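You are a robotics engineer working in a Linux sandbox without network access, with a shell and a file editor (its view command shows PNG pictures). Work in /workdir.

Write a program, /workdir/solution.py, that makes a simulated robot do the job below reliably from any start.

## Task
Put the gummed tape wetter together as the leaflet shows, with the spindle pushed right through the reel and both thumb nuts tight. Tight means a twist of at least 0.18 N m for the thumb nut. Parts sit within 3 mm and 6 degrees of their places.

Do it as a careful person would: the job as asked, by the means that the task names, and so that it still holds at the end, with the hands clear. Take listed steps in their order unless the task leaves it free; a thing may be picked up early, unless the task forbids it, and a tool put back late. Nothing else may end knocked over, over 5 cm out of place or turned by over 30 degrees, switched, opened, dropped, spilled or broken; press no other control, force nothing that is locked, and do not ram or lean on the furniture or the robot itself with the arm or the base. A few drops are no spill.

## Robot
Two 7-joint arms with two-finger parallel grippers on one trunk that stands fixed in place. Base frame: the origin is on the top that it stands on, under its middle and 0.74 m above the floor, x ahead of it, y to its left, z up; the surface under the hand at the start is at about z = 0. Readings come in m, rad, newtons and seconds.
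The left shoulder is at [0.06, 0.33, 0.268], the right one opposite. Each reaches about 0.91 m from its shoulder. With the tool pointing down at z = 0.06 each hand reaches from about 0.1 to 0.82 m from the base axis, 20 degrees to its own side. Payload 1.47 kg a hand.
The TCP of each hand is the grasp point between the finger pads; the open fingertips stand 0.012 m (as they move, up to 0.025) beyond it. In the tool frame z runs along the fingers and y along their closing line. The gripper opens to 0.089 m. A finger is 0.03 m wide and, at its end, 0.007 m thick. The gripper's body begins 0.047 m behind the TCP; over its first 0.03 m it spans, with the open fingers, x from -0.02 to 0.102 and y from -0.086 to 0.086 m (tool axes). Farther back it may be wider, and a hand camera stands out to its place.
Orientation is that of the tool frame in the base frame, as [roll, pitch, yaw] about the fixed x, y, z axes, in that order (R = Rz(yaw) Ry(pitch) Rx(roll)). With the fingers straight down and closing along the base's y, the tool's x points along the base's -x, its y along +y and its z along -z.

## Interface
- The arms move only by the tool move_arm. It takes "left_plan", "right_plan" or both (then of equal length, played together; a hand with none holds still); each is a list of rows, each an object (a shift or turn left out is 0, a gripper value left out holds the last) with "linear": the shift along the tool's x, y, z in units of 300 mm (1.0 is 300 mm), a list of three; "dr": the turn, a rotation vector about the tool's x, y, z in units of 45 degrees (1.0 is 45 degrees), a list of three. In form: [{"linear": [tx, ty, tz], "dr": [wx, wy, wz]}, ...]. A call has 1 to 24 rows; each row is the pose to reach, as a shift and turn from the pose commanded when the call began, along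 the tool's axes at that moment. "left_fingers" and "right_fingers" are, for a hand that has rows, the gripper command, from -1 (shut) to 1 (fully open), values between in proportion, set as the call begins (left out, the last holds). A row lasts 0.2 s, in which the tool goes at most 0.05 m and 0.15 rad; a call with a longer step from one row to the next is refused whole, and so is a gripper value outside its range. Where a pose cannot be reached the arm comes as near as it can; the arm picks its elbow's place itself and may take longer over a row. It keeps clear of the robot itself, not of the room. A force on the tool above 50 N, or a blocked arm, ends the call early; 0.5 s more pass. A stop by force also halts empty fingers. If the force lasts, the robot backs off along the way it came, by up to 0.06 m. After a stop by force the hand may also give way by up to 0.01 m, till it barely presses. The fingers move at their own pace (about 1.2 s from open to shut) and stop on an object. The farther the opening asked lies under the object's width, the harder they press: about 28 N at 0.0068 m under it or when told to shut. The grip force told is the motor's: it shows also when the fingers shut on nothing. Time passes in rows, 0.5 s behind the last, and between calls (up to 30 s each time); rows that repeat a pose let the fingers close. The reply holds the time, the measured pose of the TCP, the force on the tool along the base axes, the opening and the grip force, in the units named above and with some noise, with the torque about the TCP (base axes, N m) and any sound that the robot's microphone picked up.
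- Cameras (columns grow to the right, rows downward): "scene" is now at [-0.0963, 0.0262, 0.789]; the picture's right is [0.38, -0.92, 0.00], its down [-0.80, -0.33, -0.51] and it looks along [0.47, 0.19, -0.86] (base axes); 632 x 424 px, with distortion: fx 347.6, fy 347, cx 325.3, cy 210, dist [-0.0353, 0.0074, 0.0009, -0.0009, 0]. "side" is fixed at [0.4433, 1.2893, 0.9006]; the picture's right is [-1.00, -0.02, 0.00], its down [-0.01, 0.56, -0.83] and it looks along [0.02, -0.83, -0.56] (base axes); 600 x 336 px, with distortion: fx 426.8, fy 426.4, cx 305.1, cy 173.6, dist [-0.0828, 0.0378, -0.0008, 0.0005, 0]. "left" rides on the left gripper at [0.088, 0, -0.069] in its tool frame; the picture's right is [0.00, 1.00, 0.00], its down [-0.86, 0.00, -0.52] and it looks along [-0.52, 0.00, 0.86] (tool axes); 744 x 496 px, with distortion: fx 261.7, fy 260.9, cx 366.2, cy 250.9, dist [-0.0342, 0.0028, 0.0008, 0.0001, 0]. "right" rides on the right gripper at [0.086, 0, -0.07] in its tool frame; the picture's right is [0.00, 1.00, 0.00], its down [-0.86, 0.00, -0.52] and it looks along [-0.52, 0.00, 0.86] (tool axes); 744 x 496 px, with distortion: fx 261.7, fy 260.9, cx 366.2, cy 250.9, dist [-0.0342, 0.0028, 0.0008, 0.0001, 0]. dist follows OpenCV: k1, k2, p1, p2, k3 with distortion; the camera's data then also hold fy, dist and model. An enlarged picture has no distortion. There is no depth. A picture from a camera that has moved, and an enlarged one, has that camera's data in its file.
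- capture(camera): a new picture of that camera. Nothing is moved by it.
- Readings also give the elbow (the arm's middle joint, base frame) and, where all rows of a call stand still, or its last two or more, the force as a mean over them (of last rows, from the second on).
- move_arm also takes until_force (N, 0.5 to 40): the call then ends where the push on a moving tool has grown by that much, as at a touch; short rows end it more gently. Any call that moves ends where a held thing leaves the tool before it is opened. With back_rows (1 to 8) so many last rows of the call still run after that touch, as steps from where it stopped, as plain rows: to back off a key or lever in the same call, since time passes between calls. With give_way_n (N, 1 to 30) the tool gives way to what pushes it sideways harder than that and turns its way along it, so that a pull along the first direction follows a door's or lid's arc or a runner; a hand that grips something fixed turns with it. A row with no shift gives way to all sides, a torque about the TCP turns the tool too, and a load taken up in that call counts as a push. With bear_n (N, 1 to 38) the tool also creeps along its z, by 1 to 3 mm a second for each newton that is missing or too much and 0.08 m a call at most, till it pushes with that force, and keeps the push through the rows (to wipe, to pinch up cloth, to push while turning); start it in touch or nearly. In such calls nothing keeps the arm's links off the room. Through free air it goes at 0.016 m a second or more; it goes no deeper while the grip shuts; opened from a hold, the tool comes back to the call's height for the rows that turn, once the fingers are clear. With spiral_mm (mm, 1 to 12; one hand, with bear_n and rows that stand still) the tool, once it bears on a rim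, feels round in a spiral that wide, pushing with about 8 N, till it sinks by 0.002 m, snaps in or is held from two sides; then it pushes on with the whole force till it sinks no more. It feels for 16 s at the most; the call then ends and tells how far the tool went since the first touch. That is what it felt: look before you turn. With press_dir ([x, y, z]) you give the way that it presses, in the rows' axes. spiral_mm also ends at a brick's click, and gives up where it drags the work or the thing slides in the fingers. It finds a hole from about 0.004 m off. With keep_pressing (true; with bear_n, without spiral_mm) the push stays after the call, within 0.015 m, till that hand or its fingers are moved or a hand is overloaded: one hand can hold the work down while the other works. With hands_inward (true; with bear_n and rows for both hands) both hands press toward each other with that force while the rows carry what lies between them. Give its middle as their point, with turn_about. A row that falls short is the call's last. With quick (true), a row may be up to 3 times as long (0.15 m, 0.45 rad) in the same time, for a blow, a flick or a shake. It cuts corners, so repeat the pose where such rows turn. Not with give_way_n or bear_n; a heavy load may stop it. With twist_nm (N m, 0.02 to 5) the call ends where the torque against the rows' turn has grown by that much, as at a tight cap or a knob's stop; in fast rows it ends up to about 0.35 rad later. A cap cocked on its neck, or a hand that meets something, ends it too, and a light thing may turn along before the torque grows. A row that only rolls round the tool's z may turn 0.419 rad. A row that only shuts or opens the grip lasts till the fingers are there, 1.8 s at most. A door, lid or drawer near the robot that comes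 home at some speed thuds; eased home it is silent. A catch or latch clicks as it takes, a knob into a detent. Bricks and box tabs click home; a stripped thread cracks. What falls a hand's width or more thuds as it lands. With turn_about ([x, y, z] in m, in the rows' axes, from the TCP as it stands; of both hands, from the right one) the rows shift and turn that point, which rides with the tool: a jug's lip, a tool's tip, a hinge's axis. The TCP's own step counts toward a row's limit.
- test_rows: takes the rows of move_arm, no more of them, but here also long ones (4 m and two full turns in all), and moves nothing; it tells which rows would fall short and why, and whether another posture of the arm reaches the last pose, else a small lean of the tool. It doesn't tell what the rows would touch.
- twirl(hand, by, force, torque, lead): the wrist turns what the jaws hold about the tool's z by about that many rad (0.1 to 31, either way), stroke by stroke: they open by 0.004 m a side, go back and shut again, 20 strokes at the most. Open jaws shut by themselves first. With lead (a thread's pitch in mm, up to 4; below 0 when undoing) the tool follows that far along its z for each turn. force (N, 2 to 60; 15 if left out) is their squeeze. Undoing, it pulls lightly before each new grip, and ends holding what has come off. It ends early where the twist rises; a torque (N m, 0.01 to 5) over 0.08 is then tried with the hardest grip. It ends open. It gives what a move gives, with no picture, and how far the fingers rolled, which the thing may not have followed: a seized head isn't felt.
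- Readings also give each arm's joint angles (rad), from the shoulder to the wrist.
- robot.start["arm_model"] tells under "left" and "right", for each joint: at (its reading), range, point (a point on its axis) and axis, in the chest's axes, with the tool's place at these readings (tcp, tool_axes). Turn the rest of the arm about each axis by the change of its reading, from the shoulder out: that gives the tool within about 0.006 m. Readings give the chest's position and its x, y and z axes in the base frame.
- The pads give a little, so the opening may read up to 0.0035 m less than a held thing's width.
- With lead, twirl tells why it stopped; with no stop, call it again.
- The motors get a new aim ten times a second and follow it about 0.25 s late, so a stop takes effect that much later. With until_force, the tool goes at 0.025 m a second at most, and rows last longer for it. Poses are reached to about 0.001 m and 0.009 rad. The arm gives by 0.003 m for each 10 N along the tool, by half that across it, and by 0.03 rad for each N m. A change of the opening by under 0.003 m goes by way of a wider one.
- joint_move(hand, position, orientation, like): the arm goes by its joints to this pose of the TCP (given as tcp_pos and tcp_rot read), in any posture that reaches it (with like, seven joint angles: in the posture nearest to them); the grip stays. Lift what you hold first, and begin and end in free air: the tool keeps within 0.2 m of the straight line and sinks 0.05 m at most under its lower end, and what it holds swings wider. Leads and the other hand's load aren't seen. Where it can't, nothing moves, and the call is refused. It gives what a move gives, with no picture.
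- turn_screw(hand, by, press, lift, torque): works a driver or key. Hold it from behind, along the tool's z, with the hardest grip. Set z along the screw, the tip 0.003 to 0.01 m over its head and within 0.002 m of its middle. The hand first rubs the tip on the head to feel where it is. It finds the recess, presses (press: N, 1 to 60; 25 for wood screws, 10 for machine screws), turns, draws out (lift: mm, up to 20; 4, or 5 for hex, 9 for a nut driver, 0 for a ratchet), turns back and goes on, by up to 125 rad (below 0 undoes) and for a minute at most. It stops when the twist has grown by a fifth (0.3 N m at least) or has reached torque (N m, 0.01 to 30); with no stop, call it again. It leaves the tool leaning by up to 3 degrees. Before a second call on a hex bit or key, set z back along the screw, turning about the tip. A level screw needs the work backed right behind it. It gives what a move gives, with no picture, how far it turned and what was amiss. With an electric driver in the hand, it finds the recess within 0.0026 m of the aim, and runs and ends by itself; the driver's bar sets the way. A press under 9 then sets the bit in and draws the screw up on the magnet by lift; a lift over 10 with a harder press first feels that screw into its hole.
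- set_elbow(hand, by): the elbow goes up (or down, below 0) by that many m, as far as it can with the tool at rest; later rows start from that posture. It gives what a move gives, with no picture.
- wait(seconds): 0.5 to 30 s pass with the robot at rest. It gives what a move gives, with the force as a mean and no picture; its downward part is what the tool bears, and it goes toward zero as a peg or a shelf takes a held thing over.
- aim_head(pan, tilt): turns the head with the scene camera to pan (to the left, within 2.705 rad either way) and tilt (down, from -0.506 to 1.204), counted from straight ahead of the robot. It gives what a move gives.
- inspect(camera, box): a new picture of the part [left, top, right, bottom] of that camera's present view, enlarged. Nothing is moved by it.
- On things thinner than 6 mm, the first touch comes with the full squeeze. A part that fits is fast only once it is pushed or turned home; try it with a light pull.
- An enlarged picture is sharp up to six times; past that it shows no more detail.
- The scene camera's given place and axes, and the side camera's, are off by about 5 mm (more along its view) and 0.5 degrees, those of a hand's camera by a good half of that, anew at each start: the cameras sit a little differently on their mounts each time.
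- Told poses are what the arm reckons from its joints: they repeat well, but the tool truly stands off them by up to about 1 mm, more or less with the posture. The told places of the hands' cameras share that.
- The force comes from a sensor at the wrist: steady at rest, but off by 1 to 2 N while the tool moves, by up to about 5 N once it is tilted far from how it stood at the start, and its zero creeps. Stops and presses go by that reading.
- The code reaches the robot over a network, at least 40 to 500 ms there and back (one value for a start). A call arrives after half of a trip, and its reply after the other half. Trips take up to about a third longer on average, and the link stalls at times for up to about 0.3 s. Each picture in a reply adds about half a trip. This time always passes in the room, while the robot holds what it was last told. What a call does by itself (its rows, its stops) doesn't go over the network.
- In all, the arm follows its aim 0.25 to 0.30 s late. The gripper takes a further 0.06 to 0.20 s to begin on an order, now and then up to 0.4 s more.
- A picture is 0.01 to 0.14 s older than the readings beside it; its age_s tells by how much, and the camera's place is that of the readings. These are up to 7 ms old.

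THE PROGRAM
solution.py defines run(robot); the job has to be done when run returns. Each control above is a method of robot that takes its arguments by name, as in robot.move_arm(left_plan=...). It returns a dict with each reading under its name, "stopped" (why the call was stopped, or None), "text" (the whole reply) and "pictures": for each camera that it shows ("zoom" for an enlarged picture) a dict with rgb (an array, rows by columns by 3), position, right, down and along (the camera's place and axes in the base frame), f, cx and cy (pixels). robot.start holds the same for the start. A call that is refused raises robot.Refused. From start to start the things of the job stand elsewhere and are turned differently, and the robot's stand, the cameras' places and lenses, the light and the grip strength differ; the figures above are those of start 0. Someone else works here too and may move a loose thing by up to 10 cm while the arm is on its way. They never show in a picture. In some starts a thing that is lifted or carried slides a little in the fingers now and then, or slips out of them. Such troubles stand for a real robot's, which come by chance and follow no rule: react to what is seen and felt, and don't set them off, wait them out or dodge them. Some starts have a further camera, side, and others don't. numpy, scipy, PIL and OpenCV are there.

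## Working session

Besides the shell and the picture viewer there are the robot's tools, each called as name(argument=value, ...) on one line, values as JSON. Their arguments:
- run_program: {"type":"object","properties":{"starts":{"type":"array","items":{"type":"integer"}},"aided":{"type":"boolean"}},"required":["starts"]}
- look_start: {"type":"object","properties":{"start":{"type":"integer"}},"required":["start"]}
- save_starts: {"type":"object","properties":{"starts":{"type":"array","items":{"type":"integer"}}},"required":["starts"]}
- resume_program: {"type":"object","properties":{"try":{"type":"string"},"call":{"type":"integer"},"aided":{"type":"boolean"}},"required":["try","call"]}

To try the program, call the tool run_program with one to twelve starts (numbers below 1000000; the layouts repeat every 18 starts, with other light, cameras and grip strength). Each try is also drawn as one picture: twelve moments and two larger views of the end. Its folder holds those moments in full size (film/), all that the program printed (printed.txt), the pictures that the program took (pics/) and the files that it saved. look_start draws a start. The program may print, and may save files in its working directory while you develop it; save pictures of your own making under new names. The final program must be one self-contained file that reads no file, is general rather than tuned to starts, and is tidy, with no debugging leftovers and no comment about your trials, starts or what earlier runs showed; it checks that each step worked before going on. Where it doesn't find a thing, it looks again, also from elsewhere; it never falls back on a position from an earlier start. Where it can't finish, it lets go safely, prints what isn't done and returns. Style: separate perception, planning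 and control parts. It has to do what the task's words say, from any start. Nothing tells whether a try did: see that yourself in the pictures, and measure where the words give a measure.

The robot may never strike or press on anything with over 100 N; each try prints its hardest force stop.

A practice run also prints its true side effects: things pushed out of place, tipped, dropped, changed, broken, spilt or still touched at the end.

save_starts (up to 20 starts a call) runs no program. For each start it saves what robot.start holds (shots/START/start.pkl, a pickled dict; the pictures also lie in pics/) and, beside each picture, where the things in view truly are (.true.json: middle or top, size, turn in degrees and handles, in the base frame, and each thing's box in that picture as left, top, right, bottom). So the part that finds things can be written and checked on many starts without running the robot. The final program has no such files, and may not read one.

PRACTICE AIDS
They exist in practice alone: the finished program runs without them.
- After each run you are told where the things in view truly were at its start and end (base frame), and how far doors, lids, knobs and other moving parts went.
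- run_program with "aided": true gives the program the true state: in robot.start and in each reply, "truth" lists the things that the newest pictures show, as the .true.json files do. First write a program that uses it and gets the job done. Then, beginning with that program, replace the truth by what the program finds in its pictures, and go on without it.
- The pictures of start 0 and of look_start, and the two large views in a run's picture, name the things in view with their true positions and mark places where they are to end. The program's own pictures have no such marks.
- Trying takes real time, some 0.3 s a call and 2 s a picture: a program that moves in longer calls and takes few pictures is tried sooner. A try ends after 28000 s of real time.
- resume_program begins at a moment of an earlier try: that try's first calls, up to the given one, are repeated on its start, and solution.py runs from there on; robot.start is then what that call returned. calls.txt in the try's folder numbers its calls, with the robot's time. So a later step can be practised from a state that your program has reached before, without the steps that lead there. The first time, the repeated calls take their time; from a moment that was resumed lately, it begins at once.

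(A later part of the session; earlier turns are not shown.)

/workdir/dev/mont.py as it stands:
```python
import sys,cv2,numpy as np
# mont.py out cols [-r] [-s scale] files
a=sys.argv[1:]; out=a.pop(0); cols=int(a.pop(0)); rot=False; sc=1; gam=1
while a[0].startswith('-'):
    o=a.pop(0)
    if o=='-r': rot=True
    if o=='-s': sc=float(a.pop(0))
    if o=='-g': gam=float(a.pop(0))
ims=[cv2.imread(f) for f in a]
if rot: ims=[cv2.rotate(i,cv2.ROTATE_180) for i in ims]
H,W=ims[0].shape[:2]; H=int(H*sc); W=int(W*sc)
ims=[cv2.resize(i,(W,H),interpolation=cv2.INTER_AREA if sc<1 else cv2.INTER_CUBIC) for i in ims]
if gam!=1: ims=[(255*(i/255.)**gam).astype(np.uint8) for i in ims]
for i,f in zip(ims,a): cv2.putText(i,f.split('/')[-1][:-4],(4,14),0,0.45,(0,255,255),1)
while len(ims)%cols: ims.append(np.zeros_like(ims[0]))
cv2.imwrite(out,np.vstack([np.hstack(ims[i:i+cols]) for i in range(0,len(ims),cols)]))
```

run_program(starts=[3,0], aided=true)

```text
start 3: the program ran to its end; ended at 6888 s after 2074 calls; force stops 2, the hardest at 50 N; side effects: wetter nut on the floor; picture: runs/029_start3/film.png
truly, at the start (base frame, m): tape wetter frame middle [0.317, -0.174, 0.048], turned -48.0 degrees; gummed tape reel middle [0.147, 0.115, 0.068], turned -33.0 degrees; reel spindle middle [0.061, -0.085, 0.013], turned -74.0 degrees; water trough middle [0.38, -0.057, 0.011], turned 32.0 degrees; wetting roller middle [0.685, -0.602, 0.02], turned -142.0 degrees; guide roller middle [0.559, -0.421, 0.031], turned -70.0 degrees; pressure roller middle [0.746, -0.425, 0.012], turned 98.0 degrees; guide roller middle [0.599, -0.529, 0.031], turned -70.0 degrees; tear bar middle [0.197, -0.211, 0.005], turned 30.0 degrees; thumb nut middle [0.334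, -0.372, 0.008], turned 78.0 degrees; thumb nut middle [0.326, -0.448, 0.008], turned 30.0 degrees; roller rack middle [0.567, -0.441, 0.018], turned -70.0 degrees; leaflet middle [0.556, 0.023, 0.133], turned -47.0 degrees; reel holder middle [0.169, 0.101, 0.02], turned -33.0 degrees
truly, at the end (base frame, m): tape wetter frame middle [0.317, -0.174, 0.048], turned -48.0 degrees; gummed tape reel middle [0.243, -0.091, 0.072], turned -48.0 degrees; reel spindle middle [0.061, -0.085, 0.013], turned -74.0 degrees; water trough middle [0.38, -0.057, 0.011], turned 32.0 degrees; wetting roller middle [0.685, -0.602, 0.02], turned -142.0 degrees; guide roller middle [0.643, -0.379, 0.031], turned -90.0 degrees; pressure roller middle [0.746, -0.425, 0.012], turned 98.0 degrees; guide roller middle [0.644, -0.494, 0.031], turned -90.0 degrees; tear bar middle [0.197, -0.211, 0.005], turned 30.0 degrees; thumb nut middle [0.594, -1.004, -0.732], turned -140.0 degrees; thumb nut middle [0.326, -0.448, 0.008], turned 30.0 degrees; roller rack middle [0.644, -0.4, 0.018], turned -90.0 degrees; reel holder middle [0.169, 0.101, 0.02], turned -33.0 degrees; leaflet middle [0.556, 0.023, 0.133], turned -47.0 degrees; taped trimmings bundle middle [0.962, -0.311, 0.016], turned -45.0 degrees
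[54] Setback (drop): reel (30, 0.17, 'x') [0.308 0.031 0.169]
[59] Setback: the reel has slipped out of the fingers.
[100] Setback (step): reel OK
[112] Setback (drop): thumb nut (70, 0.07) [ 0.42  -0.673  0.07 ]
[117] Setback: the thumb nut has slipped out of the fingers.
[146] Setback: the thumb nut has to be found again.
[167] Setback (drop): thumb nut (60, 0.1) [ 0.422 -0.8    0.1  ]
[172] Setback: the thumb nut has slipped out of the fingers.
[200] Setback: the thumb nut has to be found again.
[224] Setback (drop): thumb nut (70, 0.08) [ 0.507 -0.805  0.08 ]
[229] Setback: the thumb nut has slipped out of the fingers.
[343] Setback: the thumb nut was not found.
[466] Setback: the thumb nut was not found.
[530] Setback: the thumb nut cannot be taken where it seems to be.
[648] Setback: the thumb nut was not found.
[756] Setback: the thumb nut was not found.
[788] Setback: the thumb nut is not where it was.
[804] Setback: the thumb nut cannot be taken where it seems to be.
[816] Setback: the thumb nut cannot be taken where it seems to be.
[912] Setback: the thumb nut was not found.
[1006] Setback: the thumb nut was not found.
[1108] Setback: there is no clear route for the right arm.
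[1129] Setback: the thumb nut is not where it was.
[1182] Setback: the thumb nut cannot be taken where it seems to be.
[1287] Setback: stopped in row 12 (left hand): the force on the tool changed by as much as was asked; the commanded pose now lies on the row's line, as far along as the tool got.
[1389] Setback: the thumb nut was not found.
[1496] Setback: there is no clear route for the left arm.
[1496] Setback: there is no clear route for the left arm.
[1496] Setback: there is no clear route for the left arm.
[1496] Setback: there is no clear route for the left arm.
[1597] Setback: the thumb nut was not found.
[1716] Setback: the thumb nut was not found.
[1824] Setback: the thumb nut was not found.
[1920] Setback: the thumb nut was not found.
[2047] Setback: the thumb nut was not found.
[2070] Setback: the thumb nut has shifted in the fingers.
[2070] Setback (step): thumb nut FAILED
The tape wetter is together, and both thumb nuts are tight.
calls 2074 cpu 14667

start 0: the program ran to its end; ended at 750 s after 370 calls; force stops 0; side effects: none; picture: runs/029_start0/film.png
truly, at the start (base frame, m): tape wetter frame middle [0.51, 0.117, 0.048], turned -131.0 degrees; gummed tape reel middle [0.72, 0.432, 0.068], turned -161.0 degrees; reel spindle middle [0.684, 0.348, 0.016], turned 25.0 degrees; water trough middle [0.48, 0.301, 0.011], turned -4.0 degrees; wetting roller middle [0.375, -0.138, 0.02], turned 148.0 degrees; guide roller middle [0.174, -0.048, 0.031], turned -144.0 degrees; pressure roller middle [0.235, 0.05, 0.012], turned 72.0 degrees; guide roller middle [0.081, -0.115, 0.031], turned -144.0 degrees; tear bar middle [0.325, 0.235, 0.005], turned 72.0 degrees; thumb nut middle [0.249, 0.314, 0.008], turned -43.0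 degrees; thumb nut middle [0.18, 0.188, 0.008], turned -148.0 degrees; leaflet middle [0.627, -0.017, 0.133], turned -135.0 degrees
truly, at the end (base frame, m): tape wetter frame middle [0.51, 0.117, 0.048], turned -131.0 degrees; gummed tape reel middle [0.582, 0.199, 0.072], turned 50.0 degrees; reel spindle middle [0.685, 0.349, 0.016], turned 26.0 degrees; water trough middle [0.48, 0.301, 0.011], turned -4.0 degrees; wetting roller middle [0.375, -0.138, 0.02], turned 148.0 degrees; guide roller middle [0.174, -0.048, 0.031], turned -144.0 degrees; pressure roller middle [0.235, 0.05, 0.012], turned 72.0 degrees; guide roller middle [0.081, -0.115, 0.031], turned -144.0 degrees; tear bar middle [0.325, 0.235, 0.005], turned 72.0 degrees; thumb nut middle [0.346, 0.567, 0.008], turned 15.0 degrees; thumb nut middle [0.18, 0.188, 0.008], turned -148.0 degrees; leaflet middle [0.627, -0.017, 0.133], turned -135.0 degrees; reel holder middle [0.695, 0.424, 0.02], turned -161.0 degrees
[57] Setback (drop): reel (30, 0.17, 'x') [0.622 0.552 0.17 ]
[62] Setback: the reel has slipped out of the fingers.
[99] Setback (step): reel OK
[112] Setback (drop): thumb nut (70, 0.07) [0.363 0.334 0.07 ]
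[117] Setback: the thumb nut has slipped out of the fingers.
[139] Setback: the thumb nut is not where it was.
[168] Setback: the thumb nut has slipped out of the fingers.
[201] Setback: the thumb nut has to be found again.
[225] Setback: the thumb nut has to be found again.
[252] Setback (drop): thumb nut (70, 0.08) [0.454 0.633 0.08 ]
[257] Setback: the thumb nut has slipped out of the fingers.
[287] Setback: the thumb nut has to be found again.
[315] Setback: the thumb nut has to be found again.
[343] Setback: the thumb nut has to be found again.
[370] Setback (step): thumb nut OK
The tape wetter is together, and both thumb nuts are tight.
calls 370 cpu 138
```

```bash
cd /workdir; L=runs/029_start3/log.txt; grep -E "^   identify" $L | awk '$4>0.45 || $3>0.45+0 && $2=="reel"' | cut -c1-110 | head -50; echo; grep -E "^  identify" $L | sed -E 's/.*cpu ([0-9]+).*/\1/' | sort -n | awk '{s+=$1;n++;m=$1}END{print n,s,m}'; grep -nE "above 50|50 N|blocked|force on the tool (above|rose)" $L | cut -c1-260 | head; grep -E "^  stock" $L | grep -vE "gone \[\] new \[\]" | tail -n +3 | cut -c1-200 | head -20
```

```text
   identify reel 0.26 [ 0.338 -0.053  0.061] [-0.    0.02  1.  ] None
   identify reel 0.19 [0.341 0.043 0.061] [0.004 0.103 0.995] None
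   identify reel 0.88 [0.313 0.047 0.061] [ 0.    -0.003  1.   ] None
   identify thumb nut 0.95 [ 0.354 -0.651  0.014] [-1.    -0.001 -0.002] 90
   identify thumb nut 0.9 [ 0.357 -0.65   0.009] [-0.    -0.002  1.   ] None
   identify thumb nut 0.95 [ 0.39  -0.798  0.014] [-1.    -0.004  0.012] 90
   identify thumb nut 0.94 [ 0.401 -0.779  0.009] [0.    0.006 1.   ] None
   identify thumb nut 0.74 [ 0.873 -0.242  0.013] [-1.     0.     0.003] 90
   identify thumb nut 0.55 [ 0.603 -0.444  0.1  ] [-0.804 -0.076 -0.59 ] 90
   identify thumb nut 0.6 [ 0.857 -0.462  0.093] [-0.352  0.442  0.825] None
   identify thumb nut 0.55 [ 0.794 -0.214  0.1  ] [-0.407 -0.544  0.733] None
   identify thumb nut 0.49 [ 0.403 -0.326  0.011] [-1.    -0.    -0.002] 90
   identify thumb nut 0.59 [-0.201  0.211  0.111] [-0.86   0.096  0.501] 90
   identify thumb nut 0.62 [-0.09  -0.004  0.109] [-0.358 -0.1    0.928] None
   identify thumb nut 0.56 [-0.005  0.46   0.012] [-0.824 -0.341 -0.453] 90
   identify thumb nut 0.53 [-0.322  0.15   0.012] [-1.    -0.     0.001] 90
   identify thumb nut 0.66 [ 0.56  -0.341  0.015] [-0.94   0.145 -0.309] 90

141 337 5
1162:  [1293] t=3890.4 joint_move left n=0 p=[0.1709, 0.5315, 0.4605] w=0.0287 F=[-1.2, -0.3, 0.1] ['stops so far: 1, the hardest at 50 N', 'stopped (left hand): the force on the tool passed its limit at 50 N (the readings are from after the stop); the command
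1163:  [1294] t=3895.8 joint_move left n=0 p=[0.1729, 0.489, 0.3068] w=0.0287 F=[-0.9, -0.4, 0.2] ['stops so far: 1, the hardest at 50 N']
1164:  [1295] t=3897.7 joint_move left n=0 p=[0.1001, 0.039, 0.2908] w=0.0287 F=[-0.8, 0.0, 0.3] ['stops so far: 1, the hardest at 50 N']
1165:  [1296] t=3902.3 joint_move left n=0 p=[0.1572, 0.1301, 0.2204] w=0.0287 F=[-0.9, 0.0, 0.5] ['stops so far: 1, the hardest at 50 N']
1166:  [1298] t=3906.3 joint_move left n=0 p=[0.2763, 0.2756, 0.2199] w=0.0287 F=[-0.8, -0.2, 0.2] ['stops so far: 1, the hardest at 50 N']
1169:  [1300] t=3912.3 joint_move left n=0 p=[0.2646, 0.3211, 0.1705] w=0.0287 F=[-0.8, -0.3, 0.4] ['stops so far: 1, the hardest at 50 N']
1170:  [1302] t=3913.7 joint_move left n=0 p=[0.2647, 0.321, 0.1903] w=0.0287 F=[-0.9, -0.5, 0.1] ['stops so far: 1, the hardest at 50 N']
1171:  [1303] t=3917.0 joint_move left n=0 p=[0.256, 0.3059, 0.19] w=0.0287 F=[-0.9, -0.4, 0.3] ['stops so far: 1, the hardest at 50 N']
1172:  [1304] t=3918.0 joint_move left n=0 p=[0.2556, 0.3056, 0.1699] w=0.0287 F=[-0.8, -0.4, 0.3] ['stops so far: 1, the hardest at 50 N']
1176:  [1306] t=3924.3 joint_move left n=0 p=[0.2846, 0.2468, 0.3048] w=0.0287 F=[-0.9, -0.4, 0.1] ['stops so far: 1, the hardest at 50 N']
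  stock from 12 pics, 1088 cells: gone [] new [('bundle', 963, -314, 0, 135)] missing ['thumb nut']
  stock from 5 pics, 61 cells: gone ['thumb nut'] new [] missing ['thumb nut']
  stock from 5 pics, 48 cells: gone ['thumb nut'] new [] missing ['thumb nut']
```

```bash
cd /workdir; L=runs/029_start3/log.txt; grep -E "^(Setback|==)" $L | tail -n +14 | cut -c1-90 | head -50; echo; grep -E "^(Setback|==|   identify|  identify)" runs/029_start0/log.txt | cut -c1-150 | head -50; ls -l --time-style=full-iso runs/029_start3/ | head -5
```

```text
== thumb nut right 24.7 relay
Setback: the thumb nut has to be found again.
== thumb nut right 13.1 
Setback (drop): thumb nut (70, 0.08) [ 0.507 -0.805  0.08 ]
Setback: the thumb nut has slipped out of the fingers.
Setback: the thumb nut was not found.
Setback: the thumb nut was not found.
Setback: the thumb nut cannot be taken where it seems to be.
Setback: the thumb nut was not found.
Setback: the thumb nut was not found.
== thumb nut right 47.0 relay
Setback: the thumb nut is not where it was.
Setback: the thumb nut cannot be taken where it seems to be.
Setback: the thumb nut cannot be taken where it seems to be.
Setback: the thumb nut was not found.
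Setback: the thumb nut was not found.
== thumb nut right 21.2 relay
Setback: there is no clear route for the right arm.
== thumb nut left 23.7 relay
Setback: the thumb nut is not where it was.
Setback: the thumb nut cannot be taken where it seems to be.
== thumb nut left 44.7 relay
Setback: stopped in row 12 (left hand): the force on the tool changed by as much as was as
Setback: the thumb nut was not found.
== thumb nut left 27.1 relay
Setback: there is no clear route for the left arm.
== thumb nut left 32.2 relay
Setback: there is no clear route for the left arm.
== thumb nut left 38.1 relay
Setback: there is no clear route for the left arm.
== thumb nut left 43.2 relay
Setback: there is no clear route for the left arm.
Setback: the thumb nut was not found.
Setback: the thumb nut was not found.
Setback: the thumb nut was not found.
Setback: the thumb nut was not found.
Setback: the thumb nut was not found.
== thumb nut right 61.3 relay
Setback: the thumb nut has shifted in the fingers.
Setback (step): thumb nut FAILED

== reel left 9.7 
Setback (drop): reel (30, 0.17, 'x') [0.622 0.552 0.17 ]
Setback: the reel has slipped out of the fingers.
   identify reel 0.89 [0.637 0.563 0.06 ] [-0.  0.  1.] None
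  identify1 reel 2 pics cpu 1 truth [([0.636, 0.563, 0.06], 134.0, 2)]
== reel left 9.0 
Setback (step): reel OK
== thumb nut right 10.2 
Setback (drop): thumb nut (70, 0.07) [0.363 0.334 0.07 ]
Setback: the thumb nut has slipped out of the fingers.
   identify thumb nut 0.73 [0.365 0.373 0.008] [ 0.003 -0.003  1.   ] None
  identify2 thumb nut 2 pics cpu 1 truth [([0.364, 0.373, 0.008], -124.0, 0), ([0.18, 0.188, 0.008], -148.0, 0)]
== thumb nut left 9.9 
Setback: the thumb nut is not where it was.
   identify thumb nut 0.81 [0.281 0.338 0.008] [0.005 0.001 1.   ] None
  identify3 thumb nut 2 pics cpu 1 truth [([0.28, 0.339, 0.008], -130.0, 0), ([0.18, 0.188, 0.008], -148.0, 0)]
== thumb nut right 11.7 
Setback: the thumb nut has slipped out of the fingers.
   identify thumb nut 0.81 [0.244 0.408 0.007] [-0.006 -0.003 -1.   ] 180
  identify4 thumb nut 2 pics cpu 3 truth [([0.243, 0.409, 0.008], 126.0, 180), ([0.18, 0.188, 0.008], -148.0, 0)]
== thumb nut right 23.9 relay
Setback: the thumb nut has to be found again.
   identify thumb nut 0.92 [0.405 0.419 0.014] [-1.    -0.001  0.002] 90
  identify5 thumb nut 2 pics cpu 1 truth [([0.405, 0.42, 0.013], -35.0, 90), ([0.18, 0.188, 0.008], -148.0, 0)]
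== thumb nut left 22.6 relay
Setback: the thumb nut has to be found again.
   identify thumb nut 0.84 [0.408 0.419 0.008] [-0.003 -0.001  1.   ] None
  identify6 thumb nut 2 pics cpu 1 truth [([0.407, 0.419, 0.008], -75.0, 0), ([0.18, 0.188, 0.008], -148.0, 0)]
== thumb nut left 12.8 
Setback (drop): thumb nut (70, 0.08) [0.454 0.633 0.08 ]
Setback: the thumb nut has slipped out of the fingers.
   identify thumb nut 0.85 [0.375 0.69  0.008] [ 0.  0. -1.] 180
  identify7 thumb nut 2 pics cpu 1 truth [([0.374, 0.69, 0.008], -59.0, 180), ([0.18, 0.188, 0.008], -148.0, 0)]
== thumb nut left 22.2 relay
Setback: the thumb nut has to be found again.
   identify thumb nut 0.94 [0.372 0.676 0.011] [-0.884  0.468 -0.   ] 90
  identify8 thumb nut 2 pics cpu 1 truth [([0.373, 0.676, 0.013], 91.0, 90), ([0.18, 0.188, 0.008], -148.0, 0)]
== thumb nut left 38.4 relay
Setback: the thumb nut has to be found again.
   identify thumb nut 0.88 [0.327 0.629 0.013] [-1.    -0.023  0.003] 90
  identify9 thumb nut 2 pics cpu 4 truth [([0.327, 0.629, 0.013], 90.0, 90), ([0.18, 0.188, 0.008], -148.0, 0)]
== thumb nut left 28.4 relay
Setback: the thumb nut has to be found again.
   identify thumb nut 0.94 [0.282 0.59  0.008] [0.001 0.002 1.   ] None
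  identify10 thumb nut 2 pics cpu 1 truth [([0.282, 0.591, 0.008], -45.0, 0), ([0.18, 0.188, 0.008], -148.0, 0)]
== thumb nut left 13.8 
Setback (step): thumb nut OK
total 102936
-rw-r--r-- 1 agent agent   47425 1970-01-01 00:00:00.000000000 +0000 calls.txt
drwxr-xr-x 2 agent agent    4096 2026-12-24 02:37:47.284374703 +0000 film
-rw-r--r-- 1 agent agent 1608352 1970-01-01 00:00:00.000000000 +0000 film.png
-rw-r--r-- 1 agent agent  115515 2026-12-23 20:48:05.519197551 +0000 fit001.jpg
```

```bash
cd /workdir; L=runs/029_start3/log.txt; sed -n 1148,1162p $L | cut -c1-200; echo; grep -nE "passed its limit" $L | cut -c1-150; tail -22 $L | cut -c1-190; for i in $(grep -A1 -E "^   identify thumb nut 0.(74|66|53|62) " $L | grep -oE "identify[0-9]+" | sed 's/identify//'); do printf "runs/029_start3/id%02d.jpg " $i; done > tmp/a.txt; python dev/mont.py tmp/m.jpg 2 -s 0.7 $(cat tmp/a.txt)
```

```text
  identify87 thumb nut 2 pics cpu 4 truth [([0.594, -1.004, -0.732], -140.0, 180), ([0.326, -0.448, 0.008], 30.0, 0)]
== thumb nut left 44.7 relay
  [1281] t=3866.9 move_arm left n=1 p=[-0.024, 0.525, 0.1704] w=0.0287 F=[-1.0, -0.4, 0.2] 
  [1282] t=3870.8 joint_move left n=0 p=[-0.0309, 0.508, 0.1156] w=0.0287 F=[-0.8, -0.6, 1.4] 
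  [1283] fit30 thumb nut sup 0.54 len 0.112 at [-0.015  0.444  0.006] d [ 0.1 20.3 -1.5] [ 0.5  0.  -0. ]
  [1283] fit31 thumb nut sup 0.79 len 0.135 at [-0.002  0.451 -0.003] d [15.1 11.1 -1.3] [ 1.1 -2.3 -0. ]
  [1284] t=3872.6 move_arm left n=4 p=[-0.0133, 0.4738, 0.0518] w=0.0287 F=[-0.6, -1.0, 1.6] 
  [1285] fit32 thumb nut sup 0.56 len 0.128 at [-0.012  0.436 -0.01 ] d [-0.1 18.8  0.2] [ 0.4 -0.1 -0. ]
  [1285] fit33 thumb nut sup 0.64 len 0.123 at [-0.004  0.438 -0.019] d [11.8 17.   0.2] [ 0.4 -0.6 -0. ]
  [1286] t=3876.0 move_arm left n=14 p=[-0.0122, 0.4533, 0.0179] w=0.0287 F=[-0.7, -0.6, 2.3] ["stopped in row 12 (left hand): the force on the tool changed by as much as was asked; the commanded pose
  [1287] t=3877.7 move_arm left n=5 p=[-0.0241, 0.4753, 0.0723] w=0.0287 F=[-0.9, -0.6, 1.4] 
Setback: stopped in row 12 (left hand): the force on the tool changed by as much as was asked; the commanded pose now lies on the row's line, as far along as the tool got.
  [1290] t=3881.2 joint_move left n=0 p=[-0.0196, 0.5376, 0.2206] w=0.0287 F=[-0.8, -0.4, 0.4] 
  [1292] t=3888.8 joint_move left n=0 p=[-0.0219, 0.5503, 0.4204] w=0.0287 F=[-0.7, -0.4, 0.4] 
  [1293] t=3890.4 joint_move left n=0 p=[0.1709, 0.5315, 0.4605] w=0.0287 F=[-1.2, -0.3, 0.1] ['stops so far: 1, the hardest at 50 N', 'stopped (left hand): the force on the tool passed its limit at 5

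1162:  [1293] t=3890.4 joint_move left n=0 p=[0.1709, 0.5315, 0.4605] w=0.0287 F=[-1.2, -0.3, 0.1] ['stops so far: 1, the hardest at 50 N', 'stopped (
1317:  [1444] t=5100.3 joint_move left n=0 p=[0.4349, 0.2635, 0.3954] w=0.0287 F=[-0.9, -0.4, -0.4] ['stops so far: 2, the hardest at 50 N', 'stopped 
  [2059] t=6832.5 joint_move right n=0 p=[0.5861, -0.312, 0.19] w=0.0399 F=[-0.1, -1.0, 1.6] ['stops so far: 2, the hardest at 50 N']
  [2060] t=6833.4 joint_move right n=0 p=[0.587, -0.3121, 0.1701] w=0.0399 F=[0.0, -1.2, 2.1] ['stops so far: 2, the hardest at 50 N']
   identify thumb nut 0.66 [ 0.56  -0.341  0.015] [-0.94   0.145 -0.309] 90
  identify141 thumb nut 2 pics cpu 5 truth [([0.594, -1.004, -0.732], -140.0, 180), ([0.326, -0.448, 0.008], 30.0, 0)]
== thumb nut right 61.3 relay
  [2062] t=6864.7 move_arm right n=1 p=[0.5865, -0.3121, 0.1699] w=0.0287 F=[0.2, -1.1, 1.8] ['stops so far: 2, the hardest at 50 N']
  [2063] t=6867.1 joint_move right n=0 p=[0.5246, -0.3479, 0.126] w=0.0287 F=[0.1, -1.0, 1.2] ['stops so far: 2, the hardest at 50 N']
  [2064] fit34 thumb nut sup 0.95 len 0.071 at [ 0.561 -0.343  0.016] d [ 0.1  2.2 -0.5] [-1.1 -0.1  0. ]
  [2065] t=6868.7 move_arm right n=3 p=[0.5427, -0.3458, 0.0737] w=0.0287 F=[-0.4, -1.1, 1.7] ['stops so far: 2, the hardest at 50 N']
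  [2066] fit35 thumb nut sup 0.86 len 0.069 at [ 0.561 -0.34   0.015] d [ 0.1 -2.  -0.3] [-0.5 -0.2 -0. ]
  [2067] t=6871.7 move_arm right n=10 p=[0.5528, -0.342, 0.0407] w=0.0287 F=[-0.2, -1.3, 1.5] ['stops so far: 2, the hardest at 50 N']
  [2068] t=6873.2 move_arm right n=1 p=[0.5523, -0.3417, 0.042] w=0.0116 F=[-1.6, -0.3, 5.8] ['stops so far: 2, the hardest at 50 N']
  [2069] t=6875.3 move_arm right n=7 p=[0.5286, -0.3458, 0.1306] w=0.0069 F=[0.6, -1.5, -0.8] ['stops so far: 2, the hardest at 50 N']
  [2070] t=6877.9 wait right n=0 p=[0.5288, -0.3456, 0.1304] w=0.0069 F=[0.3, -1.4, -0.5] ['stops so far: 2, the hardest at 50 N']
Setback: the thumb nut has shifted in the fingers.
Setback (step): thumb nut FAILED
  [2071] t=6880.3 joint_move right n=0 p=[0.6708, -0.3046, 0.0985] w=0.0073 F=[-0.5, -1.1, 1.2] ['stops so far: 2, the hardest at 50 N']
  [2072] t=6885.2 move_arm right n=24 p=[0.6706, -0.3052, 0.0428] w=0.0069 F=[-0.4, -0.8, 0.7] ['stops so far: 2, the hardest at 50 N', "stopped in row 21 (right hand): the force on the tool
  [2073] t=6886.3 move_arm right n=1 p=[0.6708, -0.3054, 0.0428] w=0.0145 F=[0.3, -1.2, 1.9] ['stops so far: 2, the hardest at 50 N']
  [2074] t=6888.4 move_arm right n=6 p=[0.671, -0.3094, 0.1386] w=0.0145 F=[0.1, -1.0, 2.2] ['stops so far: 2, the hardest at 50 N']
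The tape wetter is together, and both thumb nuts are tight.
calls 2074 cpu 14667
```

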